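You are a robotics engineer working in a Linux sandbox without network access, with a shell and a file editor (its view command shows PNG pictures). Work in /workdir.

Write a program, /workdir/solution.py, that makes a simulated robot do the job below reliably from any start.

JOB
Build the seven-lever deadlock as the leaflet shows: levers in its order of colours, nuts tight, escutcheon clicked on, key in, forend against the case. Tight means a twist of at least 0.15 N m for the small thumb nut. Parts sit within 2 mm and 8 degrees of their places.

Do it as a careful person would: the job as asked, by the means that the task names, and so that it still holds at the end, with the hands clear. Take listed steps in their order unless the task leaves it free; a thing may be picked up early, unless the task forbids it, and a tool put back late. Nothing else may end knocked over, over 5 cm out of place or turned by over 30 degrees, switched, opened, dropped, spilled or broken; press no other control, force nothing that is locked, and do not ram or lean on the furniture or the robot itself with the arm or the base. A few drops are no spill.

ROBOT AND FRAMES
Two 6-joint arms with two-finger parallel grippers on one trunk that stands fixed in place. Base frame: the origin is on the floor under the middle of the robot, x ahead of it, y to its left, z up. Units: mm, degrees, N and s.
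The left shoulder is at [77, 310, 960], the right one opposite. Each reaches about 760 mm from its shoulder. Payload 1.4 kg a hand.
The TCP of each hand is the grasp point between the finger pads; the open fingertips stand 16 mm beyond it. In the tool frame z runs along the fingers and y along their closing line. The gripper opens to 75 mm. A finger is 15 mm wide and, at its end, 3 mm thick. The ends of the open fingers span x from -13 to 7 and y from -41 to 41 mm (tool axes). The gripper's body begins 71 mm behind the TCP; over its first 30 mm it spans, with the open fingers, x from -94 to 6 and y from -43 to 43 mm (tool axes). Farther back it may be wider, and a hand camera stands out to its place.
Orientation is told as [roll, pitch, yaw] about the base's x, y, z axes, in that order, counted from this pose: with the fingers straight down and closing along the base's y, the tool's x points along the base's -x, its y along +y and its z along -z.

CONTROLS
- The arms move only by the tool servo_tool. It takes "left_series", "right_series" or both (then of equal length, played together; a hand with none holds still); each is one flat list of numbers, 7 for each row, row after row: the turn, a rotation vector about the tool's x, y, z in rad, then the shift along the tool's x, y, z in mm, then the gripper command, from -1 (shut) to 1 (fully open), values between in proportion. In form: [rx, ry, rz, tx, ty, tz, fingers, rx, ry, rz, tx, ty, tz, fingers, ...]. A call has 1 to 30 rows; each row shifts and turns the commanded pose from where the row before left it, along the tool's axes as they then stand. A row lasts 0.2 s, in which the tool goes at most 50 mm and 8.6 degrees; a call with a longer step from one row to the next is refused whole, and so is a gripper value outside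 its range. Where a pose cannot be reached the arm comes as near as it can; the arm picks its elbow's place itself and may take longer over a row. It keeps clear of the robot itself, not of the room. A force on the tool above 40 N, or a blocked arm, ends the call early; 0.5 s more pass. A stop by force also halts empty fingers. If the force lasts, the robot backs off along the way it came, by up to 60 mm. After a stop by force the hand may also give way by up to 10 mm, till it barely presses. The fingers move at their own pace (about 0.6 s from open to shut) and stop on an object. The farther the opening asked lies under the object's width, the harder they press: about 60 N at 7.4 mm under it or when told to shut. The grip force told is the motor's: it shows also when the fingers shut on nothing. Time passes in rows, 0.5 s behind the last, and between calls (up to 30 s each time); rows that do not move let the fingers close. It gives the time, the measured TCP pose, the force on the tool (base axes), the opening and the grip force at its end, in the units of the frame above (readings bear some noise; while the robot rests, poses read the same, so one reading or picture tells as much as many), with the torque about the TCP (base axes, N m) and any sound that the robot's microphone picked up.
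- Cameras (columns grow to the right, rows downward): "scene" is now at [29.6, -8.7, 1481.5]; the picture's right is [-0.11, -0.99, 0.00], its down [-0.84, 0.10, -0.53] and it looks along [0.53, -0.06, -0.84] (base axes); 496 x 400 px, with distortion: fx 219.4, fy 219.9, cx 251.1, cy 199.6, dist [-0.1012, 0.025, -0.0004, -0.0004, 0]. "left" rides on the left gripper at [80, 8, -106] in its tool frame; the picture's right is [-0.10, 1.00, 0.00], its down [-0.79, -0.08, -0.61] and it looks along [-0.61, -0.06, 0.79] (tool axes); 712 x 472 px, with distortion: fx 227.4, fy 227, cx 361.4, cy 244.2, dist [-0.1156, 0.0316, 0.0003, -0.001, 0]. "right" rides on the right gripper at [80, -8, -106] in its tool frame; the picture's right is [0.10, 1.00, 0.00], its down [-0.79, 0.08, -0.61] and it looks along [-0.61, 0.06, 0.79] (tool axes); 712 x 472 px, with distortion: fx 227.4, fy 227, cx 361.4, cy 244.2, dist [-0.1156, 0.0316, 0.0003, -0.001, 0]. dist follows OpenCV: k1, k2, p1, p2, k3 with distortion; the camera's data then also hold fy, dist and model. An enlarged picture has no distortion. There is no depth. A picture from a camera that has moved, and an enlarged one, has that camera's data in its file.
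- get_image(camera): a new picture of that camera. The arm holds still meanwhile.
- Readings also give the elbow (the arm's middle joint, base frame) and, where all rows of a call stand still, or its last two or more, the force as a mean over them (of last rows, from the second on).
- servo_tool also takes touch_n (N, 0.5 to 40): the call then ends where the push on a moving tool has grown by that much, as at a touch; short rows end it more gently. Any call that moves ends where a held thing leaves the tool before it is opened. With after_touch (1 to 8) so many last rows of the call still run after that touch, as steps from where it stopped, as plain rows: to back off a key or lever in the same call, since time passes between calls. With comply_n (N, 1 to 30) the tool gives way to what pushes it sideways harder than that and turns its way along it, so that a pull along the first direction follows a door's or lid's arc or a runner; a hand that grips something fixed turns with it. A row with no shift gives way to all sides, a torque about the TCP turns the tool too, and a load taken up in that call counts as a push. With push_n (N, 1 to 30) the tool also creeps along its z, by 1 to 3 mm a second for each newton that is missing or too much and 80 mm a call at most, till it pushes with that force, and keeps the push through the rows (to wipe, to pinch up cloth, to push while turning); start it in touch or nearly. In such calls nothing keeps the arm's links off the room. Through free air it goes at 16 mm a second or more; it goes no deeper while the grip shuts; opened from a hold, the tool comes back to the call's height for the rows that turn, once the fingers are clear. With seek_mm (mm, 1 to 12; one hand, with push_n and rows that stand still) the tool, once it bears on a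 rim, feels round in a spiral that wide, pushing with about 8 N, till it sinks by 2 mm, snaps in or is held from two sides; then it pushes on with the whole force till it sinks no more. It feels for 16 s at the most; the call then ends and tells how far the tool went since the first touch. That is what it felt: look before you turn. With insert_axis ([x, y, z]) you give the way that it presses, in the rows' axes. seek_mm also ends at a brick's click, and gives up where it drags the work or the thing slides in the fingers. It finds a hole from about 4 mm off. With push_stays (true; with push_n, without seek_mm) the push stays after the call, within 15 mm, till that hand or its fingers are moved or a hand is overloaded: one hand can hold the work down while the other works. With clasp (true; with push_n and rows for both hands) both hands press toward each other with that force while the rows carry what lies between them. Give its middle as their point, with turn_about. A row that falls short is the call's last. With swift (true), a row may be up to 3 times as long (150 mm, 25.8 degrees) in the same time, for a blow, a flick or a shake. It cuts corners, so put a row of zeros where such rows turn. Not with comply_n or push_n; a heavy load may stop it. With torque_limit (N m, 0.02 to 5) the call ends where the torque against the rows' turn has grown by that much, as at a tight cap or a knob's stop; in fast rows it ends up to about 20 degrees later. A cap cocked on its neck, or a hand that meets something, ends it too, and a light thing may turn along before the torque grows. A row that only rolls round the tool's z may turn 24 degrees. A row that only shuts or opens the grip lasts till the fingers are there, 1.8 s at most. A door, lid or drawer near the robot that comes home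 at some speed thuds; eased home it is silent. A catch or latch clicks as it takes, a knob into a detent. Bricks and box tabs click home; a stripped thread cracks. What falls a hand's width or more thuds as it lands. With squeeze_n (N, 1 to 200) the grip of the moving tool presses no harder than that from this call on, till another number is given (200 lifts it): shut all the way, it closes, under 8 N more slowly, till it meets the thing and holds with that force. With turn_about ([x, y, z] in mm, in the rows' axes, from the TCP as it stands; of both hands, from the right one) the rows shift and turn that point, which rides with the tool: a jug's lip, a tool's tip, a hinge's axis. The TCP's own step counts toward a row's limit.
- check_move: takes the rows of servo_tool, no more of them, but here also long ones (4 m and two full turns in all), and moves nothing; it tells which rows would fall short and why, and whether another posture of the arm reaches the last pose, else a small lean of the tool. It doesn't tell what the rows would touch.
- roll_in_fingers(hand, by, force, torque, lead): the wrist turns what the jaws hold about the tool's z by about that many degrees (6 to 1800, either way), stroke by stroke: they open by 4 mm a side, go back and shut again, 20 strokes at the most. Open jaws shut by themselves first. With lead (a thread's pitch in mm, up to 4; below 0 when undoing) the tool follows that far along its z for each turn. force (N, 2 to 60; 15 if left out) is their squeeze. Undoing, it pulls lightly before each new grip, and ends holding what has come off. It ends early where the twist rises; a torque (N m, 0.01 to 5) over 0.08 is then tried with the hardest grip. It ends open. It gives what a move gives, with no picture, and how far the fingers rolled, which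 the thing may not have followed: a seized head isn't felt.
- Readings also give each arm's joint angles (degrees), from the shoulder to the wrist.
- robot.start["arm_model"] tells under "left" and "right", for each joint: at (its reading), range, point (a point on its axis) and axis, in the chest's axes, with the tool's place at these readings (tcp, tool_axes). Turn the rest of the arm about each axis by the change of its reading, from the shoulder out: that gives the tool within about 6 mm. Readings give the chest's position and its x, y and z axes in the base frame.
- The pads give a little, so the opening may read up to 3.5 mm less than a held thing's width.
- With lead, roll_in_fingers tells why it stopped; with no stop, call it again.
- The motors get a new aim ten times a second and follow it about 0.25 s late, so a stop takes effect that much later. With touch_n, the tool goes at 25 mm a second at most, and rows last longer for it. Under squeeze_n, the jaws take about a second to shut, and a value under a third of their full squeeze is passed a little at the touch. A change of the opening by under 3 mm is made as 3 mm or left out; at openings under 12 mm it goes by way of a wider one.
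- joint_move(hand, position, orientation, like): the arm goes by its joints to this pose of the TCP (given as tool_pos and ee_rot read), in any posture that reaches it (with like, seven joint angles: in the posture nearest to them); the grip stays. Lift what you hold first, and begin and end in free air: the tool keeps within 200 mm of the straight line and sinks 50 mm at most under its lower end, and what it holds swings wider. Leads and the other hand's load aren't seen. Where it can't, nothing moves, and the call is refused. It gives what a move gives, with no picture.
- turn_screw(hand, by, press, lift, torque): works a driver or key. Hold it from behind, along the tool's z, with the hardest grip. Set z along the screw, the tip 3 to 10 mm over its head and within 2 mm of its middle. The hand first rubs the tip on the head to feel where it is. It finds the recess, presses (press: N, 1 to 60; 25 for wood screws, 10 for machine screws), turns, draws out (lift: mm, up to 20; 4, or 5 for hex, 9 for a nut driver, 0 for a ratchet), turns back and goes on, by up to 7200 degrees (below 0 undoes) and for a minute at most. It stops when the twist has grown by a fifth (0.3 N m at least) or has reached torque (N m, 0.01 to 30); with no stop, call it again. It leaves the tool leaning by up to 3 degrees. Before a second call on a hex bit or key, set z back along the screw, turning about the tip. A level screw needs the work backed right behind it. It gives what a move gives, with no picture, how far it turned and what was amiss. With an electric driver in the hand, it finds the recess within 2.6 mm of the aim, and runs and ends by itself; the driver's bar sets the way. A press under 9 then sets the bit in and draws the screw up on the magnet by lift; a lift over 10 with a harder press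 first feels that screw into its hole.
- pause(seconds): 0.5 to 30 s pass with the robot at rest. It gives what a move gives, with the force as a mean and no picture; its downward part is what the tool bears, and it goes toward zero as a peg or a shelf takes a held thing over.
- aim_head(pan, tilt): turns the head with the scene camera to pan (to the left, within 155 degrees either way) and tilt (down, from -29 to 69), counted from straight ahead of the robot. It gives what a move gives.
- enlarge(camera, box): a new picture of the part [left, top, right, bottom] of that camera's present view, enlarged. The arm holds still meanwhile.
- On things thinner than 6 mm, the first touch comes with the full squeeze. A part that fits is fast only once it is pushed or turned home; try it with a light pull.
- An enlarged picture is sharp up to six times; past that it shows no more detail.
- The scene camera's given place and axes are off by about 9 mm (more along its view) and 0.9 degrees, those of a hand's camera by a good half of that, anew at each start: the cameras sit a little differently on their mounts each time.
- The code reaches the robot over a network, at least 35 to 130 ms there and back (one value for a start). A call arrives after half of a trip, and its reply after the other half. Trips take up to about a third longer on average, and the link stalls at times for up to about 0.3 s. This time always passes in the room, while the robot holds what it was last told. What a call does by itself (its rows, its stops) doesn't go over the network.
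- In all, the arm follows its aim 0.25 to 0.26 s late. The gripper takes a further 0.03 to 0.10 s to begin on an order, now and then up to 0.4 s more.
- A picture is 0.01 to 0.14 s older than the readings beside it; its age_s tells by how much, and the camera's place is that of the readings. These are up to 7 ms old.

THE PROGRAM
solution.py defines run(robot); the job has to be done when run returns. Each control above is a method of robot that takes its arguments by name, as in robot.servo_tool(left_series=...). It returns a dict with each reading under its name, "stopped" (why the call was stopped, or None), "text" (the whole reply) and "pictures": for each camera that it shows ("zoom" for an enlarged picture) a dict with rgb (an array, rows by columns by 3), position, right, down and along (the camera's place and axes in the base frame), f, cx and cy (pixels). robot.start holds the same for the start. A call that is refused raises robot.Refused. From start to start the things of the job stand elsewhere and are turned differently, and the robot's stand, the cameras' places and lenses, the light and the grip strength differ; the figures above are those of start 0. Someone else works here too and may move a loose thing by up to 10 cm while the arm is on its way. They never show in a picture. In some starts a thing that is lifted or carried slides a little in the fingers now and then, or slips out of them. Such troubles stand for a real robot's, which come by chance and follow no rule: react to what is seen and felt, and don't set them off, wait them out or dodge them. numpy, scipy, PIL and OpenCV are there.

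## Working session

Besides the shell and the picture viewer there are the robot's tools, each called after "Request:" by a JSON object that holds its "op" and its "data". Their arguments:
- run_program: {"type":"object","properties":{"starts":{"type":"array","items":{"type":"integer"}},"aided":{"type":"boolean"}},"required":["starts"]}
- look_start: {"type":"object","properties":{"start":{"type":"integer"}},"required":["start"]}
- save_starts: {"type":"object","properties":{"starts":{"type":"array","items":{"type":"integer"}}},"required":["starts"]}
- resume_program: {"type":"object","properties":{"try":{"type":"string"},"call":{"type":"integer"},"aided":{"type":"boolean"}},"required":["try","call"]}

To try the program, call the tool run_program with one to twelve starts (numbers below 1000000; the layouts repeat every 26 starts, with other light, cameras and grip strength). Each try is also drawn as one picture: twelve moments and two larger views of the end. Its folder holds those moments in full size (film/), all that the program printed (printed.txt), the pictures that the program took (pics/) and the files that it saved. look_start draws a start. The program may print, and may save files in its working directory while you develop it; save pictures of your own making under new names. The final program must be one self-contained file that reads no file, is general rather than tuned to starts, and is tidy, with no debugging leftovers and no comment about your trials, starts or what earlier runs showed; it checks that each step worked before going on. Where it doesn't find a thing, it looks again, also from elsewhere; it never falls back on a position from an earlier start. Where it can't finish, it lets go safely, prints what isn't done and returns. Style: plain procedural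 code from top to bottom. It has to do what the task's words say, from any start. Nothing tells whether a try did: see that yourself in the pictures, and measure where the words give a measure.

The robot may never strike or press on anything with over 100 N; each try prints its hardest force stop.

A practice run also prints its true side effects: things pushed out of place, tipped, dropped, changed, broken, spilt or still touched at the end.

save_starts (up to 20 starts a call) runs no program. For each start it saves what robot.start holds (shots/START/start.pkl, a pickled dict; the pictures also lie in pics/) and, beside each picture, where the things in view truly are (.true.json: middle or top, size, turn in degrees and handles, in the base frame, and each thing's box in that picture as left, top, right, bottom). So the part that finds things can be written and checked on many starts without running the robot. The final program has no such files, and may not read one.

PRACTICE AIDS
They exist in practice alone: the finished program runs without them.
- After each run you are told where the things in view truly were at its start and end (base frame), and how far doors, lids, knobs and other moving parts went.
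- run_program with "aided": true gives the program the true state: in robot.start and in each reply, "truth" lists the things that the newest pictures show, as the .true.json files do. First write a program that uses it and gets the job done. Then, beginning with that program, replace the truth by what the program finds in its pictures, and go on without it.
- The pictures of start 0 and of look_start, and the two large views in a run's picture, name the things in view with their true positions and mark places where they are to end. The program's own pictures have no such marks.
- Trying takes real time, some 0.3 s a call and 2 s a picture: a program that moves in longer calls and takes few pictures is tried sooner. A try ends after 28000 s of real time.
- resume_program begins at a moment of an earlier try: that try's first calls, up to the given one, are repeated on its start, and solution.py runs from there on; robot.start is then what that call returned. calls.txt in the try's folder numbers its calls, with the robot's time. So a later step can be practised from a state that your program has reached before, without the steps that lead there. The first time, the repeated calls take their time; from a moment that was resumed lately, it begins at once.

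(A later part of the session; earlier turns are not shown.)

```bash
cd /workdir/dev; cat plan.py look.py
```

```text
from act import *

# ---------------------------------------------------------------- room for the hands
CELL = 0.5
MAP_LOW, MAP_SIZE = np.array([0.0, -750.0]), np.array([2000, 3000])
PARK = {"left": tool_pose((250, 470, 980)), "right": tool_pose((250, -470, 980))}


def surface(quads, step):
    """Points spread over faces."""
    points = []
    for a, b, c, d in quads:
        n, m = (int(max(np.linalg.norm(p), np.linalg.norm(q)) / step) + 2 for p, q in ((b - a, c - d), (d - a, c - b)))
        u, v = (g.reshape(-1, 1) for g in np.meshgrid(np.linspace(0, 1, n), np.linspace(0, 1, m)))
        points.append((a + u * (b - a)) * (1 - v) + (d + u * (c - d)) * v)
    return np.unique(np.concatenate(points).round(1), axis=0)


FINGER_POINTS = surface(SHAPES["finger"]["quads"], 2.0)
FINGER_POINTS[:, 0] -= np.clip(-3 - FINGER_POINTS[:, 0] / 2, 0, 2)
HAND_CAMERA = placed(block(-21, 21, -32, 32, -23, 0), pose((80, 0, -106), rot((0, -37.5, 0))))
BODY = join(block(-94, 6, -43, 43, -101, -71), block(-94, 6, -50, 50, -250, -101), block(6, 75, -32, 32, -135, -100), HAND_CAMERA)
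BODY_POINTS = surface(BODY["quads"], 12.0)


def of_kind(*kinds):
    return [thing for thing in S.things if thing.kind in kinds]


def looks(thing):
    """The thing with its stand as a camera sees it: the cover hides nothing."""
    shape = {**thing.shape, "quads": thing.shape["quads"][:0]} if thing.kind == "cover" else thing.shape
    return shape if thing.stand is None else join(shape, thing.stand)


def height_maps(without=None):
    """The heights of all that stands on the top, in tenths of a mm: as they are, and widened by 2.5 and 10 mm."""
    shapes = [ROBOT, *S.stands, *[placed(t.stand, t.pose) for t in S.things if t.stand is not None]]
    shapes += [placed(t.shape, t.pose) for t in S.things if t is not without and t is not S.held]
    shapes += [placed(GUIDE_ROOM, t.pose) for t in of_kind("guide") if t.built]
    quads = np.concatenate([shape["quads"] for shape in shapes])
    quads = quads[np.cross(quads[:, 2] - quads[:, 0], quads[:, 3] - quads[:, 1])[:, 2] > 1e-3]
    top = np.zeros(MAP_SIZE[::-1], np.uint16)
    for quad in quads[np.argsort(quads[..., 2].max(1))]:
        cv2.fillConvexPoly(top, np.int32((quad[:, :2] - MAP_LOW) / CELL * 8), max(10 * (quad[:, 2].max() - TABLE), 0), shift=3)
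    return {"tight": top, "near": cv2.dilate(top, np.ones((11, 11), np.uint8)), "wide": cv2.dilate(top, np.ones((41, 41), np.uint8))}


def headroom(top, points):
    """How far the points could be lowered before one of them meets something."""
    i = np.clip(np.round((points[:, :2] - MAP_LOW) / CELL).astype(int), 0, MAP_SIZE - 1)
    return (points[:, 2] - TABLE - top[i[:, 1], i[:, 0]] / 10).min()


def hand_room(maps, T, opening, margin):
    """How far the hand could be lowered from T before it meets something."""
    finger = FINGER_POINTS + (0, opening / 2, 0)
    both = apply(T, np.concatenate([finger, finger * (1, -1, 1)]))
    return min(headroom(maps[margin], both), headroom(maps["wide"], apply(T, BODY_POINTS)) - 5)


def way_over(side, start, T, margin):
    """Joint angles from start to T that clear everything on the top by the margin; a held part is kept as low as that allows."""
    maps, opening = height_maps(), max(S.arms[side].opening, S.now[side + "_opening"])
    laden = S.held is not None and side == S.working
    load = apply(S.in_hand, surface(S.held.shape["quads"], 8.0)) if laden else np.zeros((1, 3))
    for height in TABLE + np.arange(20, 320, 15):
        A, B = (shifted(P, (0, 0, max(height - P[2, 3], 0))) for P in (start, T))
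        a, b = (np.clip(inverse(side, P), Q_LOW + 4, Q_HIGH - 4) for P in (A, B))
        mm, degrees = gap(A, B)
        shares = np.r_[0, eased(2 * int(max(mm / (18 if laden else 24), degrees / 4.5, abs(b - a).max() / 5)) + 4)]
        poses = np.array([forward(side, a + s * (b - a)) for s in shares])
        room = np.array([min(hand_room(maps, P, opening, "wide"), headroom(maps["wide"], apply(P, load))) - margin for P in poses])
        if room.min() > 0:
            break
    if laden:
        room[[0, -1]] = np.minimum(room[[0, -1]], ((A - start)[2, 3], (B - T)[2, 3]))
        apart = np.linalg.norm(poses[:, None, :2, 3] - poses[:, :2, 3], axis=2)
        poses[:, 2, 3] -= (room.clip(0) + 0.8 * (apart - 15).clip(0)).min(1)
    up, down = (line(side, P, Q, 14) if gap(P, Q)[0] > 1 else [] for P, Q in ((start, poses[0]), (poses[-1], T)))
    return up + [inverse(side, P) for P in poses[2::2]] + down


def go_over(side, T, margin):
    """Takes the hand, and what it holds, over everything to T."""
    arm = S.arms[side]
    arm.offset = arm.usual
    for _ in range(3):
        if arm.lost:
            arm.lost = False
            glide(side, line(side, hand(side), shifted(hand(side), (0, 0, 15)), 8))
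            anchor(side)
        if glide(side, way_over(side, hand(side), T, margin)):
            return
    raise Stuck(f"the {side} arm is stopped on its way")


def travel(side, T, margin=12.0):
    """Takes a hand to T to work there; the other one makes room first."""
    for other in {S.watching, S.working if S.working != side else None} - {None}:
        go_over(other, PARK[other], 25)
    S.working, S.watching = side, None
    go_over(side, T, margin)


def park():
    if S.working:
        travel(S.working, PARK[S.working], 25)
    S.working = None
from scipy.optimize import least_squares, linear_sum_assignment
from plan import *

# ---------------------------------------------------------------- finding things
# A thing has a kind, a pose, a shape, and a stand (a shape in its frame) while it rests on one.
TOP = flat(500, -10, TABLE)
TOP_HALF = (330, 570)
FINGER_REACH = 1.3    # mm by which the fingers reach beyond their fitted outline
ON_EDGE = ("key", "forend")    # parts that stand on edge, and show only that edge to the hand that holds them
KIT = {"case": 1, "key": 1, "forend": 1, "cover": 1, "slide": 1, "lever": 7, "guide": 1, "escutcheon": 1, "nut": 2}


def stitch(pics, f):
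    """Joins enlarged pictures of one camera into one."""
    low = np.min([-np.array([p["cx"], p["cy"]]) / p["f"] for p in pics], 0) * f
    high = np.max([(np.array(p["rgb"].shape[1::-1]) - (p["cx"], p["cy"])) / p["f"] for p in pics], 0) * f
    size = tuple(int(n) for n in high - low)
    total, weight = np.zeros((*size[::-1], 3), np.float32), np.zeros(size[::-1], np.float32)
    for p in pics:
        k = f / p["f"]
        M = np.array([[k, 0, -k * p["cx"] - low[0]], [0, k, -k * p["cy"] - low[1]]])
        fade = np.outer(*[np.minimum(np.arange(n), np.arange(n)[::-1]).clip(0, 20) for n in p["rgb"].shape[:2]])
        fade = cv2.warpAffine(fade.astype(np.float32), M, size) + 1e-4
        total += fade[..., None] * cv2.warpAffine(p["rgb"], M, size, flags=cv2.INTER_CUBIC, borderMode=cv2.BORDER_REPLICATE)
        weight += fade
    return {**pics[0], "rgb": (total / weight[..., None]).round().astype(np.uint8), "f": f, "cx": -low[0], "cy": -low[1]}


def top_view():
    """The whole work top in one sharp view from the scene camera."""
    lens = S.lenses["scene"]
    rim = apply(TOP, [(x * TOP_HALF[0], y * TOP_HALF[1], z) for x in (-1, 1) for y in (-1, 0, 1) for z in (0, 40)])
    uv = np.clip(lens_pixels("scene", apply(inv(S.head), rim)), 0, lens["size"])
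    tile = lens["size"] * max(lens["f"] / 1250, 1 / 6)
    low, high = uv.min(0), uv.max(0) - tile
    xs, ys = (np.linspace(a, b, int(np.ceil((b - a) / t / 0.92)) + 1) for a, b, t in zip(low, high, tile))
    pics = [enlarge("scene", np.array([x, y]), np.array([x, y]) + tile) for y in ys for x in xs]
    return {**make_view(stitch(pics, 1300.0)), "pose": S.head, "name": "scene"}


def lay_flat(C, thing, T, z):
    """The level pose at height z that shows to the camera at C as T (camera frame) does."""
    W = C @ T
    mid = corners(looks(thing), np.eye(4)).mean(0) * (thing.kind != "leaflet")
    origin, seen = C[:3, 3], apply(W, mid)
    level = pose(R=W[:3, :3]) if thing.kind == "leaflet" else flat(yaw=yaw_of(W))
    return shifted(level, origin + (seen - origin) * (z + mid[2] - origin[2]) / (seen[2] - origin[2]) - apply(level, mid))


def face_colour(view, T, spots):
    """The median log colour at spots of a face with pose T (camera frame)."""
    uv = np.clip(np.round(pixels(view, apply(T, spots))).astype(int), 0, view["size"] - 1)
    return np.log(np.median(view["rgb"][uv[:, 1], uv[:, 0]], 0) + 8.0)


def lever_colour(view, lever):
    """A lever's colour in a view of the scene camera, from the part of it that the robot does not hide."""
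    spots = np.array([(x, y, LEVER) for x in (-18, -15, -12, -8, -4, 0, 24, 27) for y in (-5, -2, 2, 5)])
    C = inv(view["pose"])
    shown = ~hidden(apply(C, apply(lever.pose, spots) - (6, 0, 0)), apply(C, ROBOT["quads"]))
    return face_colour(view, C @ lever.pose, spots[shown] if shown.any() else spots[:4])


def colour_gaps(some, others):
    d = np.array(some)[:, None] - np.array(others)
    light = d.mean(2, keepdims=True)
    return ((d - light) ** 2).sum(2) + 0.2 * light[..., 0] ** 2


def overlap(a, b):
    """Whether two things would take the same room on the top."""
    hulls = [cv2.convexHull(corners(t.shape, t.pose)[:, :2].astype(np.float32)) for t in (a, b)]
    return cv2.intersectConvexConvex(*hulls)[0] > 0.25 * min(cv2.contourArea(h) for h in hulls)


def sightings(view, kind, height, on_stand, centre, half, count):
    """Things of a kind that may be in the view at that height, within half of centre, each with its score."""
    C = inv(view["pose"])
    yaw, turn = (0, 0) if kind == "nut" else (-90, 30) if kind == "case" else (-90, 90) if on_stand and kind != "lever" else (0, 180)
    mark = placed(MARKS[kind] if on_stand or kind not in STANDS else SHAPES[kind], flat(yaw=yaw))
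    found = []
    for guess in scan(view, mark, C @ flat(*centre[:2], height), half, turn, count=count):
        thing = SimpleNamespace(kind=kind, shape=SHAPES[kind], stand=STANDS[kind][1] if on_stand else None, built=kind == "case", sure=False, missed=[])
        shape = thing.stand if on_stand and kind == "cover" else looks(thing)
        thing.seen, thing.score = search(view, shape, guess @ flat(yaw=yaw), 4, 0, (0.7, 0.7, 3, 5, 5, 6), apply(C, ROBOT["quads"]), 1)
        thing.pose = lay_flat(view["pose"], thing, thing.seen, height)
        found.append(thing)
    return found


def first_places(view, kind, centre, half, count):
    """Sightings of things that lie as they were laid out."""
    return sightings(view, kind, TABLE + STANDS.get(kind, (0,))[0], kind in STANDS, centre, half, count)


def pick_out(view, found, count, known):
    """The best of the sightings that are neither hidden by known things nor in their place."""
    chosen = []
    for thing in sorted(found, key=lambda t: -t.score):
        if len(chosen) == count or thing.score < 0.5:
            break
        middle = apply(thing.seen, corners(thing.shape, np.eye(4)).mean(0, keepdims=True))
        behind = thing.kind != "case" and hidden(middle, screens(view, known + chosen))[0]
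        if not behind and not any(overlap(thing, other) for other in known + chosen if other.kind != "leaflet"):
            chosen.append(thing)
    return chosen


def screens(view, things):
    """The faces of the things, of the robot, and of the hands that are out, in the view's frame."""
    quads = [ROBOT["quads"]] + [apply(t.pose, looks(t)["quads"]) for t in things]
    quads += [apply(hand(side), fingers(S.now[side + "_opening"])["quads"]) for side in (S.working, S.watching) if side]
    if S.working not in (view["name"], None):
        quads.append(apply(hand(S.working), BODY["quads"]))
    return apply(inv(view["pose"]), np.concatenate(quads))


def survey():
    """Finds the leaflet, the case and all parts."""
    view = top_view()
    for kind, count in KIT.items():
        found = first_places(view, kind, TOP[:3, 3], TOP_HALF, 10 + 3 * count)
        S.things += pick_out(view, found, count, S.things)
    return view


def find_sheet(view):
    """The pose (camera frame) and score of the bright four-cornered sheet that has the leaflet's panels."""
    grey = cv2.GaussianBlur(view["rgb"].min(2), (0, 0), 0.7)
    K = np.array([[view["f"], 0, view["c"][0]], [0, view["f"], view["c"][1]], [0, 0, 1]])
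    fits = [(np.eye(4), 0.0)]
    for level in range(60, 250, 8):
        for contour in cv2.findContours(np.uint8(grey > level), cv2.RETR_EXTERNAL, cv2.CHAIN_APPROX_SIMPLE)[0]:
            hull = cv2.convexHull(contour, clockwise=True)
            quad = cv2.approxPolyDP(hull, 0.02 * cv2.arcLength(hull, True), True)[:, 0].astype(float)
            if len(quad) == 4 and cv2.contourArea(hull) > 0.04 * view["f"] ** 2:
                quad = np.roll(quad, -np.argmax(quad[:, 1] - quad[:, 0]), 0)
                _, turn, shift = cv2.solvePnP(np.c_[SHEET, np.zeros(4)], quad, K, None, flags=cv2.SOLVEPNP_SQPNP)
                T = pose(shift.ravel(), rot(np.degrees(turn.ravel())))
                fits.append(refine(view, SHAPES["leaflet"], T, T, (5, 5, 5, 20, 20, 30), reaches=(3, 2, 1.5, 1)))
    return max(fits, key=lambda fit: fit[1])


def read_leaflet():
    """Finds the leaflet, and gives the colours that it shows for the seven levers, first to last."""
    region = [(x, y, z) for x in (450, 1050) for y in (-480, 480) for z in (TABLE, TABLE + 320)]
    for least in (0.3, 0.5):
        view = look("scene", np.array(region))
        T, score = find_sheet(view)
        if score < least:
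            return None
        region = corners(SHAPES["leaflet"], view["pose"] @ T, 25)
    leaflet = SimpleNamespace(kind="leaflet", shape=SHAPES["leaflet"], stand=None, built=False, seen=T)
    leaflet.pose = lay_flat(view["pose"], leaflet, T, TABLE)
    S.things.append(leaflet)
    lever = np.array([(32.5 + k, 51.5 - 0.33 * k + d, 0) for k in range(-4, 3) for d in (-1, 0, 1)])
    return [face_colour(view, T, lever + (PANEL_X + PANEL_W * (k % 6), PANEL_Y + PANEL_H * (2 - k // 6), 0)) for k in range(2, 9)]


def find_fingers(side):
    """Finds where the hand's camera sits, from its picture of the fingers."""
    arm = S.arms[side]
    poses = []
    for opening in (75, 45):
        shape = fingers(set_jaws(side, opening))
        view = look(side, apply(hand(side), [(x, y, z) for x in (-35, 15) for y in (-58, 58) for z in (-25, 25)]))
        fits = [search(view, shape, inv(arm.mount) @ flat(z=z), 9, 0, (0.4, 0.4, 0.4, 4, 4, 4)) for z in (-5, 0, 5)]
        poses.append(max(fits, key=lambda fit: fit[1]))
    if min(score for _, score in poses) < 0.4:
        return False
    arm.mount = flat(z=-FINGER_REACH) @ inv(blend(poses[0][0], poses[1][0], 0.5))
    return True


def viewpoints(side, point, maps, distance=100.0):
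    """Joint angles at which the hand's camera has the point in view from well above."""
    found = []
    for yaw in range(-120, 121, 20):
        for lean in (0, -20, -40):
            T = tool_pose(point, yaw, lean) @ flat(-15 + 0.7 * lean, 0, -distance)
            q = inverse(side, T)
            if joint_room(q) > 8 and hand_room(maps, T, 75, "wide") > 35:
                found.append(q)
    return found


def look_round(point, radius):
    """A hand camera's view of the top within radius of the point, or None where no hand can have one."""
    maps = height_maps()
    for distance in (1.2 * radius, 1.2 * radius + 60, 1.2 * radius + 120):
        aim = np.array([np.clip(point[0], 250, 700), point[1], TABLE + 20])
        options = [(side, q) for side in SIGN for q in viewpoints(side, aim, maps, distance)]
        if options:
            cameras = [(forward(side, q) @ S.arms[side].mount)[:3, 3] for side, q in options]
            costs = [np.linalg.norm(C[:2] - (max(point[0], 230), point[1])) + 60 * (side != S.working) for C, (side, _) in zip(cameras, options)]
            side, q = options[int(np.argmin(costs))]
            S.arms[side].opening = 75.0
            travel(side, forward(side, q), 25)
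            return look(side, corners(block(-radius, radius, -radius, radius, 0, 30), flat(*point[:2], TABLE)))
    return None


def adjust(sights, mounts, head):
    """Fits the joints' offsets, the cameras' poses and the landmarks' places to all sights of the landmarks."""
    marks = list({id(thing): thing for _, _, thing, _ in sights}.values())
    start = [t.pose for t in marks]

    def unpack(x):
        for k, (side, arm) in enumerate(S.arms.items()):
            arm.offset = arm.usual = x[9 * k:9 * k + 6]
            arm.mount = pose(R=rot(x[9 * k + 6:9 * k + 9])) @ mounts[side]
        S.head = head @ pose(x[21:24], rot(x[18:21]))
        for thing, T, (dx, dy, yaw) in zip(marks, start, x[24:].reshape(-1, 3)):
            thing.pose = T @ flat(dx, dy, 0, yaw)

    def errors(x):
        unpack(x)
        out = [x[:24] / np.r_[np.tile([0.7] + [1.5] * 5 + [0.4] * 3, 2), [0.6] * 3, 5, 5, 9]]
        for name, q, thing, seen in sights:
            C = S.head if name == "scene" else forward(name, q + S.arms[name].offset) @ S.arms[name].mount
            a, b = (corners(looks(thing), T) for T in (seen, inv(C) @ thing.pose))
            miss = (a[:, :2] / a[:, 2:] - b[:, :2] / b[:, 2:]) * a[:, 2].mean() / 1.5
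            out.append(miss.ravel() / (1 + (miss ** 2).mean() / 4) ** 0.25)
        return np.concatenate(out)

    fit = least_squares(errors, np.zeros(24 + 3 * len(marks)), method="lm")
    return errors(fit.x)


def calibration_tour(side):
    """Things to look at with a hand, each with the joint angles for it: the case from three sides, and parts far apart."""
    case, maps, tour = of_kind("case")[0], height_maps(), []
    options = viewpoints(side, apply(case.pose, (0, 0, 40)), maps)
    for _ in range(min(3, len(options))):
        tour.append((case, max(options, key=lambda q: min([np.linalg.norm(q - seen) for _, seen in tour], default=-abs(q[5])))))
    parts = [(t, viewpoints(side, t.pose[:3, 3], maps)) for t in of_kind("lever", "key", "slide") if t.pose[1, 3] * SIGN[side] > -100]
    parts = [(t, min(options, key=lambda q: abs(q[5]))) for t, options in parts if options]
    for _ in range(min(2, len(parts))):
        tour.append(max(parts, key=lambda part: min([gap(part[0].pose, t.pose)[0] for t, _ in tour], default=0)))
    return tour


def match(shot):
    """The pose (camera frame) in which a shot's thing shows, or None."""
    side, thing = shot.side, shot.thing
    C = inv(forward(side, shot.q + S.arms[side].offset) @ S.arms[side].mount)
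    tilts = [(0, 0, 0)] + [(a, b, 0) for a in (-4, 4) for b in (-4, 4)] * (thing.kind == "case")
    for tilt in tilts:
        for z in (0, -14, 14, -28, 28)[:5 if thing.kind == "case" else 3]:
            guess = C @ thing.pose @ pose((0, 0, z), rot(tilt))
            seen, score = search(shot.view, looks(thing), guess, 26 if thing.kind == "lever" else 50, 8, (3, 3, 3, 8, 8, 10), shot.hide, 2)
            if score > 0.52:
                return seen
    return None


def calibrate():
    """Looks at the case and some parts with each hand, to learn where the hands and the scene camera truly are."""
    case = of_kind("case")[0]
    mounts, head = {side: arm.mount for side, arm in S.arms.items()}, S.head
    sights, unmatched = [("scene", None, case, case.seen)], []

    def add_sight(shot):
        seen = match(shot)
        note("sight", shot.side, shot.thing, seen is not None)
        if seen is not None:
            sights.extend([("scene", None, shot.thing, shot.thing.seen)] * (shot.thing is not case) + [(shot.side, shot.q, shot.thing, seen)])
            adjust(sights, mounts, head)
            for thing in S.things:
                if not any(thing is sight[2] for sight in sights):
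                    thing.pose = lay_flat(S.head, thing, thing.seen, thing.pose[2, 3])
        return seen is not None

    for side in S.arms:
        for thing, q in calibration_tour(side):
            travel(side, forward(side, q), 35)
            view = look(side, corners(looks(thing), thing.pose, (45, 45, 0)))
            shot = SimpleNamespace(side=side, q=read_joints(side), thing=thing, view=view, hide=screens(view, []))
            if not add_sight(shot):
                unmatched.append(shot)
    for shot in unmatched:
        add_sight(shot)
    for side in S.arms:
        if sum(name == side for name, *_ in sights) < 2:
            raise Stuck(f"the {side} hand's camera does not find the case")


def near(point, without=None):
    return [t for t in S.things if t is not without and t is not S.held and np.linalg.norm(t.pose[:2, 3] - point[:2]) < 170]


def place_hand(side, T):
    """Takes it that the hand truly is at T."""
    S.arms[side].offset = inverse(side, T) - read_joints(side)


def locate(side, thing):
    """Measures a loose thing's pose with a hand's camera; False where it is not there."""
    halves = (0, 180) if not thing.sure and thing.kind in ("guide", "escutcheon", "forend", "cover", "key") else (0,)
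    for radius, turn, heights in ((9, 10, (0,)), (24, 20, (-7, 0, 7))):
        view = look(side, corners(looks(thing), thing.pose, (radius + 3, radius + 3, 0)))
        C, hide, spread = inv(view["pose"]), screens(view, near(thing.pose[:3, 3], thing)), (0.5, 0.5, 4, 6, 6, 3)
        fits = [max((search(view, looks(thing), C @ thing.pose @ flat(z=z, yaw=yaw), radius, turn * (thing.kind != "nut"), spread, hide)
                     for z in heights), key=lambda fit: fit[1]) for yaw in halves]
        T, score = fits[int(fits[-1][1] > fits[0][1] + 0.1 * (thing.stand is not None))]
        note("locate", thing, [f[1] for f in fits], inv(thing.pose) @ view["pose"] @ T)
        if score > (0.38 if thing.kind == "cover" else 0.45):
            break
    else:
        return False
    if thing.kind == "lever" and not thing.sure:
        shapes = [lever_shape(cut) for cut in range(len(BELLIES))]
        (T, _), thing.shape = max(((refine(view, s, T, T, spread, hide, (2.5, 1.5, 1)), s) for s in shapes), key=lambda fit: fit[0][1])
    W, z = view["pose"] @ T, thing.pose[2, 3]
    place_hand(side, shifted(hand(side), (0, 0, z - W[2, 3])))
    thing.pose, thing.sure = flat(W[0, 3], W[1, 3], z, yaw_of(W)), True
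    return True


def search_views(last):
    """Views in which to look for a lost thing, each with the middle and half size of what it shows."""
    if last is not None:
        yield look_round(last, 60), last, 60
        park()
        yield top_view(), TOP[:3, 3], TOP_HALF
    spots = [np.array([x, y, TABLE]) for x in (230, 400, 570, 720) for y in range(-425, 426, 170)]
    for spot in spots if last is None else sorted(spots, key=lambda spot: np.linalg.norm(spot - last)):
        yield look_round(spot, 110), spot, 100


def find_missing():
    """Looks with the hands for the parts that the scene camera does not show."""
    views = search_views(None)
    while missing := [kind for kind, count in KIT.items() if len(of_kind(kind)) < count]:
        view, centre, half = next(views, (None, None, None))
        if centre is None:
            raise Stuck(f"the {missing[0]} is nowhere to be seen")
        for kind in missing if view else ():
            S.things += pick_out(view, first_places(view, kind, centre, half, 10), KIT[kind] - len(of_kind(kind)), S.things)


def support(top, thing):
    """The height of what lies under a thing."""
    own = surface(thing.shape["quads"], 6.0) * (0.6, 0.6, 0)
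    return thing.pose[2, 3] - headroom(top, apply(thing.pose, own))


def find_again(thing):
    """Looks for a thing that is not where it was: round that place, on the whole top, then everywhere from close by."""
    others, last = [t for t in S.things if t is not thing], thing.pose[:3, 3]
    stood = thing.stand is not None
    if stood:
        S.stands.append(placed(thing.stand, thing.pose))
        thing.stand = None
    top = height_maps(thing)["tight"]
    for view, centre, half in search_views(last):
        if view:
            found = [s for height in {TABLE, support(top, thing)} for s in sightings(view, thing.kind, height, False, centre, half, 12)]
            found = [s for s in found if abs(support(top, s) - s.pose[2, 3]) < 3]
            found += first_places(view, thing.kind, centre, half, 12) if stood and thing.kind != "lever" else []
            for sighting in pick_out(view, found, 1, others):
                note("found again", thing, sighting.score, sighting.pose, inv(thing.pose) @ sighting.pose)
                thing.pose, thing.stand, thing.sure = sighting.pose, sighting.stand, False
                return
    raise Stuck(f"the {thing.kind} is nowhere to be seen")


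def held_pose():
    return hand(S.working) @ S.in_hand


def lock_shape():
    """The case with all that is built into it and shows, in the case's frame."""
    frame = inv(of_kind("case")[0].pose)
    return join(*[placed(t.shape, frame @ t.pose) for t in S.things if t.built and t.kind != "cover"])


def look_at_lock(side):
    """Finds where the hand truly is from a picture of the lock; gives the view, or None where the lock does not show."""
    case = of_kind("case")[0]
    points = corners(SHAPES["case"], case.pose, (4, -8, 0))
    if S.held:
        points = np.vstack([points, corners(S.held.shape, held_pose(), 6)])
    view = look(side, points)
    hide = screens(view, [t for t in near(case.pose[:3, 3]) if not t.built])
    if S.held:
        hide = np.concatenate([hide, apply(inv(view["pose"]) @ held_pose(), looks(S.held)["quads"])])
    guess, shape, spread = inv(view["pose"]) @ case.pose, lock_shape(), (0.3, 0.3, 0.6, 4, 4, 3)
    T, score = max(refine(view, shape, guess, guess, spread, hide), search(view, shape, guess, 6, 0, spread, hide, 1), key=lambda fit: fit[1])
    for z in (0, -9, 9):
        if score < 0.42:
            T, score = max((T, score), search(view, shape, guess @ flat(z=z), 22, 3, (1.5, 1.5, 2, 6, 6, 6), hide), key=lambda fit: fit[1])
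    note("lock", score, inv(guess) @ T)
    if score < 0.36:
        return None
    view["pose"] = case.pose @ inv(T)
    place_hand(side, view["pose"] @ inv(S.arms[side].mount))
    return view


def find_in_hand(views):
    """Measures how the held part sits in the fingers, where it may have slid; False where it does not show well enough."""
    guess, shape, H = held_pose(), looks(S.held), hand(S.working)
    sights = [(view, inv(view["pose"]), screens(view, near(H[:3, 3]))) for view in views]
    turns = S.held.kind != "nut"
    spread = (1.5, 1.5, 1.5 if turns else 0.01, 2, 2, 2)

    def best(starts):
        return max((refine_in(sights, shape, P, P, spread) for P in starts), key=lambda fit: fit[1], default=(guess, 0.0))

    def scanned(P, radius, turn, count):
        view, C, hide = sights[0]
        return [] if S.held.kind in ON_EDGE else [view["pose"] @ T for T in scan(view, shape, C @ P, radius, turn * turns, hide, count)]

    T, score = best([guess])
    slid = [shifted(guess, 4 * H[:3, :3] @ (np.cos(a), 0, np.sin(a))) for a in np.arange(8) * np.pi / 4]
    other = best(slid + scanned(guess, 4, 4, 2))
    T, score = other if other[1] > score + 0.03 else (T, score)
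    if score < (0.3 if S.held.kind == "cover" else 0.5):
        tilted = [H @ pose((0, 0, 12 + z), rot((0, tilt, 0))) @ flat(z=-12) @ S.in_hand for tilt in range(-21, 22, 7) for z in (-3, 0, 3)]
        other = best([Q for P in tilted for Q in scanned(P, 7, 6, 1) or [P]])
        T, score = other if other[1] > score + 0.1 else (T, score)
    note("in hand", S.held, score, inv(guess) @ T)
    if score > 0.33:
        S.in_hand = inv(H) @ T
    return score > 0.33
```

```bash
cd /workdir/dev; cat grasp.py job.py
```

```text
from look import *

# ---------------------------------------------------------------- choosing a grip and picking up
# For each kind: where the fingers go (x, y, height of their tips), the axis that they close along, the width there, and a cost.
GRIPS = {
    "guide": [(0, 0, 12, "x", 16, 0), (0, 0, 12, "y", 18, 0)],
    "slide": [(-5.5, 0, 11, "x", 4.9, 0), (-5.5, 0, 11, "y", 4.9, 2), (47, 0, 3, "y", 25.6, 1)],
    "lever": [(0, -2.5, -2, "x", 62, 0), (-8, 0, -2, "y", 24, 2), (23, 0, -2, "y", 24, 4), (-11, 0, 0.4, "y", 24, 3)],
    "cover": [(0, 0, -1.5, "y", 58, 0), (-15, 0, -1.5, "y", 58, 1), (15, 0, -1.5, "y", 58, 1)],
    "nut": [(0, 0, 3, "round", 20.5, 0)],
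    "escutcheon": [(0, 0, 6.5, "x", 21.6, 0), (0, 0, 6.5, "y", 26.6, 1)],
    "key": [(0, 0, 52, "x", 3.7, 0)],
    "forend": [(0, y, 24, "x", 4, abs(y) / 20) for y in (-36, -28, -20, 34)],
}
CLOSING = {"x": (90, -90), "y": (0, 180), "round": range(0, 360, 20)}
TIP_CORNERS = np.array([(-12.9, 0, 7), (-5.6, 0, 15.2), (-3, 0, 16), (5, 0, 16), (6.2, 0, 15.2)])
DROP = {"lever": 9.0, "cover": 4.0, "slide": 3.0, "nut": 8.0}    # how far above its seat a part may be let go
SHORT = {"forend": 7.0}    # how far short of its seat a part is let go, to be pushed home
LEANS = (0, -10, -17, -24, -31, -38, -45, -52, 12, 24, 31, 38)
SQUEEZE = 40.0
HOVER = 35.0


def grip_pose(yaw, lean, x, y, tip):
    """The tool's pose that has the pads on the upright line through x, y and the lowest fingertips at the height tip."""
    G = tool_pose((0, 0, 0), yaw, lean) @ flat(-0.4, 0, -10)
    return shifted(G, (x, y, tip - apply(G, TIP_CORNERS)[:, 2].min()))


def lean_cost(lean):
    return 0.04 * abs(lean) + 0.01 * max(abs(lean) - 20, 0) ** 2


def grips_of(thing, z, fine=False):
    """The ways to hold a thing that lies at height z: the tool's pose in its frame before and after the pads have squared it up."""
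    grips = []
    twists = (0, -12, 12, -22, 22, -32, 32) if fine and thing.kind in ("guide", "slide", "escutcheon", "nut") else (0,)
    for x, y, tip, axis, width, cost in GRIPS[thing.kind]:
        spot = (x, y, max(tip, TABLE + 0.4 - z))
        grips += [SimpleNamespace(pose=grip_pose(yaw + twist, lean, *spot), held=grip_pose(yaw, lean, *spot), width=width,
                                  cost=cost + lean_cost(lean) + 0.2 * abs(twist))
                  for yaw in CLOSING[axis] for lean in (range(-56, 44, 3) if fine else LEANS) for twist in twists]
    return grips


def reach_cost(side, poses):
    """What speaks against the arm's posture at these poses: joints near their ends, and a straight elbow."""
    q = np.array([inverse(side, T) for T in poses])
    room = min(joint_room(q), joint_room(q - S.arms[side].usual))
    return np.inf if room < 4 else 0.4 * max(13 - room, 0) + 0.1 * max(54 - q[:, 2].min(), 0)


def trunk_cost(side, T, opening):
    """What speaks against the hand being at T, where the robot, going by its own readings, keeps it off the trunk."""
    own = forward(side, inverse(side, T) - S.arms[side].usual)
    outer = [(x, y * (opening / 2 + 23), -48) for x in (-66, 6.5) for y in (-1, 1)] + [(x, y, -71) for x in (-100, 6) for y in (-52, 52)]
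    room = apply(own, outer)[:, 0].min() - TRUNK_X
    return np.inf if room < 5 else 0.2 * max(20 - room, 0)


def pick_cost(side, grip, P, maps):
    """What speaks against taking a thing at P with that grip, and the opening for it."""
    T = P @ grip.pose
    cost = reach_cost(side, (T, shifted(T, (0, 0, HOVER))))
    if cost < np.inf:
        for spare, more in ((18, 0), (12, 1), (9, 3)):
            opening = min(grip.width + spare, 75)
            total = cost + more + trunk_cost(side, T, opening)
            if total < np.inf and min(hand_room(maps[0], T, opening, "near"), hand_room(maps[1], T, grip.width, "tight")) > 0.2:
                return total, opening
    return np.inf, 0


def way_in(thing):
    """The direction from a part's seat to where it comes free."""
    return thing.seat[:3, 0 if thing.kind == "forend" else 2]


def release_height(maps, T, width):
    """How far above its seat a part has to be let go for the fingers to have room."""
    return max(-min(hand_room(maps, T, width + spare, "tight") for spare in (0, 3)), 0)


def seat_cost(side, grip, thing, maps):
    """What speaks against seating a thing with that grip, and the seat, turned as is best where it is round."""
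    best = (np.inf, thing.seat)
    for yaw in CLOSING["round"] if thing.kind == "nut" else (0,):
        seat = thing.seat @ flat(yaw=yaw)
        T, entry = (shifted(seat @ grip.held, way_in(thing) * d) for d in (SHORT.get(thing.kind, 0), thing.clear + 4))
        cost = reach_cost(side, (T, entry, shifted(entry, (0, 0, 15))))
        if cost < best[0]:
            drop = release_height(maps, T, grip.width)
            tight = max(-hand_room(maps, T, grip.width + 3, "near") - drop, 0)
            if drop < DROP.get(thing.kind, 0.5):
                best = min(best, (cost + 0.8 * drop + 0.1 * min(tight, 20), seat), key=lambda option: option[0])
    return best


def free_spots(thing, top):
    """Poses on the bare top in which the thing and a hand would have room, those near the lock first."""
    size = np.linalg.norm(corners(thing.shape, np.eye(4))[:, :2], axis=1).max()
    room = cv2.distanceTransform(np.uint8(top[::4, ::4] == 0), cv2.DIST_L2, 3) * 4 * CELL
    spots = [np.array([x, y]) for x in range(270, 600, 30) for y in range(-390, 391, 30)]
    spots = [p for p in spots if room[tuple(((p - MAP_LOW) / CELL / 4).astype(int)[::-1])] > size + 16]
    spots = sorted(spots, key=lambda p: np.linalg.norm(p - (370, thing.seat[1, 3])))[:30]
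    return [flat(*spot, TABLE, yaw) for spot in spots for yaw in range(0, 360, 15)]


def lay_cost(side, T, opening, maps):
    """What speaks against laying the held thing down with the hand at T."""
    cost = reach_cost(side, (T, shifted(T, (0, 0, HOVER))))
    if cost < np.inf and hand_room(maps, shifted(T, (0, 0, 4)), opening, "near") > 0:
        return cost + trunk_cost(side, T, opening)
    return np.inf


def plan_for(thing, fine=False):
    """The best grip that takes the thing to its seat, or else to a spot from which another grip does; None where there is none."""
    maps, picks = (height_maps(), height_maps(thing)), []
    for side in SIGN:
        for grip in grips_of(thing, thing.pose[2, 3], fine):
            cost, opening = pick_cost(side, grip, thing.pose, maps)
            if cost < np.inf:
                cost += grip.cost + 4 * sum(side == other and gap(grip.pose, G)[1] < 20 for other, G in thing.missed)
                there, seat = seat_cost(side, grip, thing, maps[1])
                picks.append(SimpleNamespace(side=side, grip=grip, opening=opening, seat=seat, spot=None, here=cost, there=there))
    best = min(picks, key=lambda plan: plan.here + plan.there + (plan.side != S.working), default=None)
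    if best and best.there < np.inf:
        return best
    if best and thing.kind not in ON_EDGE:
        onward = [(seat_cost(side, grip, thing, maps[1])[0] + grip.cost, side, grip) for side in SIGN for grip in grips_of(thing, TABLE)]
        onward = [option for side in SIGN for option in sorted((o for o in onward if o[1] == side), key=lambda o: o[0])[:6]]
        picks, options = sorted(picks, key=lambda plan: plan.here)[:16], []
        for P in free_spots(thing, maps[1]["tight"]):
            after = min(cost + pick_cost(side, grip, P, maps)[0] for cost, side, grip in onward)
            for plan in picks if after < np.inf else ():
                options.append((after + plan.here + lay_cost(plan.side, P @ plan.grip.held, plan.opening, maps[1]), P, plan))
                if options[-1][0] < np.inf:
                    break
        cost, spot, plan = min(options, key=lambda option: option[0], default=(np.inf, None, None))
        if cost < np.inf:
            plan.spot = spot
            return plan
    return None if fine else plan_for(thing, True)


def way_out(side, thing):
    """The sideways shift after which the held thing can rise without catching on something taller."""
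    maps = height_maps()
    own = apply(thing.pose, surface(thing.shape["quads"], 2.0))
    own[:, 2] = own[:, 2].max()
    if headroom(maps["near"], own) < 0:
        ring = [np.array([np.cos(a), np.sin(a), 0]) for a in np.arange(12) * np.pi / 6]
        for shift in (length * way for length in range(4, 30, 4) for way in ring):
            free = all(headroom(maps["near"], own + shift + 3 * way) > 0 for way in ring[::3])
            if free and hand_room(maps, shifted(hand(side), shift + (0, 0, 3)), S.width, "near") > 0:
                return shift
    return np.zeros(3)


def pick(thing, plan):
    """Takes the thing as planned; False where it is not where the plan has it, or was not caught."""
    side, grip, expected = plan.side, plan.grip, thing.pose
    S.arms[side].opening = plan.opening
    travel(side, shifted(thing.pose @ grip.pose, (0, 0, HOVER)))
    if not locate(side, thing):
        find_again(thing)
        return False
    mm, degrees = gap(expected, thing.pose)
    if mm > 6 or degrees > 8 or pick_cost(side, grip, thing.pose, (height_maps(), height_maps(thing)))[1] < plan.opening:
        if mm < 6 and degrees < 8:
            thing.missed.append((side, grip.pose))
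        return False
    T = thing.pose @ grip.pose
    caught = move(side, shifted(T, (0, 0, 14)), within=2.0) and move(side, T, 3, within=1.3)
    if caught:
        if 0 < apply(grip.pose, TIP_CORNERS)[:, 2].min() < 1:
            glide(side, line(side, T, shifted(T, (0, 0, -5)), 2), free=False)
            place_hand(side, shifted(hand(side), (0, 0, thing.pose[2, 3] - apply(hand(side), TIP_CORNERS)[:, 2].min())))
        note("at grip", inv(T) @ hand(side))
        S.in_hand = inv(hand(side)) @ T @ inv(grip.held)
        S.width = set_jaws(side, 0, SQUEEZE)
        note("gripped", S.width, grip.width)
        caught = max(grip.width - 4, 0.8) < S.width < grip.width + 3
    if not caught:
        thing.missed.append((side, grip.pose))
        set_jaws(side, plan.opening)
        move(side, shifted(T, (0, 0, HOVER)))
        return False
    S.in_hand = shifted(S.in_hand, (0, (inv(grip.held) - S.in_hand)[1, 3], 0))
    if thing.stand is not None:
        S.stands.append(placed(thing.stand, thing.pose))
    S.held, thing.stand = thing, None
    aside = way_out(side, thing)
    if aside.any():
        note("way out", aside)
        glide(side, line(side, shifted(hand(side), (0, 0, 3)), shifted(hand(side), aside + (0, 0, 3)), 2), free=False)
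    move(side, shifted(hand(side), (0, 0, 30 if thing.kind == "key" else 16)), 4)
    if thing.kind not in ON_EDGE:
        find_in_hand([look(side, corners(thing.shape, held_pose(), 10))])
    return True


def let_go(side, maps, most_rise=0.0):
    """Takes the load off, rises till the fingers have room, opens them as far as there is room, and lifts the hand clear."""
    start, width = hand(side), S.width + 1.0
    glide(side, [joints(side)] * 2, free=False)
    wanted, rise = min(-hand_room(maps, start, width + 3, "tight"), most_rise), 0.0
    for _ in range(4):
        short = wanted - (hand(side) - start)[2, 3]
        if wanted > 0.3 and short > 0.3:
            rise += short
            glide(side, line(side, hand(side), shifted(start, (0, 0, min(rise, wanted + 4))), 1), free=False)
    T = hand(side)
    S.held.pose, S.held = T @ S.in_hand, None
    spare = max(s for s in (3, 5, 8, 12) if s == 3 or min(hand_room(maps, T, width + d + 1, "tight") for d in (s / 2, s)) > -0.3)
    note("let go", wanted, (T - start)[2, 3], spare)
    set_jaws(side, width - 0.4 + spare)
    move(side, shifted(T, (0, 0, 30)), 4)


def set_down(side, spot=None):
    """Puts the held thing on the bare top, at the spot or wherever there is room."""
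    thing, maps = S.held, height_maps()
    if spot is None:
        spot = min(free_spots(thing, maps["tight"]), key=lambda P: lay_cost(side, P @ inv(S.in_hand), S.width + 12, maps))
    T = spot @ inv(S.in_hand)
    T = shifted(T, (0, 0, max(TABLE - apply(T, TIP_CORNERS)[:, 2].min(), 0)))
    travel(side, shifted(T, (0, 0, 15)))
    glide(side, line(side, hand(side), shifted(T, (0, 0, -4)), 2), free=False)
    place_hand(side, shifted(hand(side), (0, 0, (T - hand(side))[2, 3])))
    let_go(side, maps)
    thing.pose = flat(*thing.pose[:2, 3], TABLE, yaw_of(thing.pose))
from fit import *

# ---------------------------------------------------------------- the job


def begin(robot):
    S.robot, S.now = robot, dict(robot.start)
    S.things, S.stands, S.clicks = [], [], 0
    S.held = S.in_hand = S.working = S.watching = None
    pictures = robot.start["pictures"]
    S.lenses = {name: {"f": p["f"], "cx": p["cx"], "cy": p["cy"], "dist": p["dist"], "size": np.array(p["rgb"].shape[1::-1], float)}
                for name, p in pictures.items()}
    S.arms = {side: SimpleNamespace(offset=np.zeros(6), usual=np.zeros(6), sag=np.zeros(6), way=np.zeros(6), opening=75.0, lost=False,
                                    mount=inv(read_pose(S.now, side)) @ camera_pose(pictures[side])) for side in SIGN}
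    for side in SIGN:
        anchor(side)
    for side in sorted(SIGN, key=lambda side: -S.now[side + "_tool_pos"][1] * SIGN[side]):
        S.working = side
        park()


def prepare():
    """Reads the leaflet, finds all things and learns the errors of the arms and cameras."""
    for pan, tilt in ((0, 56), (0, 48), (12, 52), (-12, 52)):
        command("aim_head", pan=pan, tilt=tilt)
        S.head, S.things = camera_pose(command("get_image", camera="scene")["pictures"]["scene"]), []
        S.colours = read_leaflet()
        view = survey()
        if S.colours and of_kind("case"):
            break
    else:
        raise Stuck("the leaflet or the case is nowhere to be seen")
    for side, sign in SIGN.items():
        places = [(110, -60 * sign, 0), (50, -160 * sign, 30)]
        while not find_fingers(side):
            if not places:
                raise Stuck(f"the {side} hand's camera does not show the fingers")
            travel(side, shifted(PARK[side], places.pop()), 35)
    calibrate()
    find_missing()
    for lever in of_kind("lever"):
        lever.colour = lever_colour({**view, "pose": S.head}, lever)


def build_order():
    """The parts in the leaflet's order, each with its seat in the lock's frame and how far from the seat it comes free."""
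    levers = of_kind("lever")
    order = linear_sum_assignment(colour_gaps(S.colours, [lever.colour for lever in levers]))[1]
    steps = [(of_kind("guide")[0], flat(*POCKET, FLOOR), 3.0), (of_kind("slide")[0], flat(13.5, PIVOT[1], FLOOR), PIVOT_TOP - FLOOR)]
    for k, i in enumerate(order):
        z = FLOOR + TAIL + k * LEVER
        steps.append((levers[i], flat(PIVOT[0] + 23, PIVOT[1], z), PIVOT_TOP - z))
    steps.append((of_kind("cover")[0], flat(z=RIM), STUD_TOP - RIM))
    steps += [(nut, flat(*stud, RIM + COVER), STUD_TOP - RIM - COVER) for nut, stud in zip(of_kind("nut"), STUDS)]
    steps.append((of_kind("escutcheon")[0], flat(*POCKET, RIM + COVER - 4), 4.1))
    steps.append((of_kind("key")[0], flat(POCKET[0], POCKET[1] + 3.45, FLOOR), RIM + COVER + 8 - FLOOR))
    steps.append((of_kind("forend")[0], flat(52, 0, 18.1), 17.0))
    for thing, seat, clear in steps:
        thing.seat, thing.clear = of_kind("case")[0].pose @ seat, clear
    return [thing for thing, _, _ in steps]


def give_up(why, undone):
    """Tells what is not done, lays down what is held and takes the hands away."""
    print(f"Stopped: {why}. Not done: {undone}.")
    try:
        if S.held:
            set_down(S.working)
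        park()
    except (Stuck, Slipped, S.robot.Refused):
        print("The hands could not be taken clear.")


def run(robot):
    to_do = None
    try:
        begin(robot)
        prepare()
        to_do = build_order()
        note("ORDER", to_do)
        while to_do:
            install(to_do[0])
            if to_do[0].kind == "nut":
                note("SAVE", "nut")
                tighten(to_do[0])
            note("SAVE", to_do[0].kind)
            to_do.pop(0)
        park()
        print("The deadlock is built.")
    except (Stuck, robot.Refused) as why:
        give_up(why, "the whole job" if to_do is None else ", ".join(thing.kind for thing in to_do) or "taking the hands clear")
```

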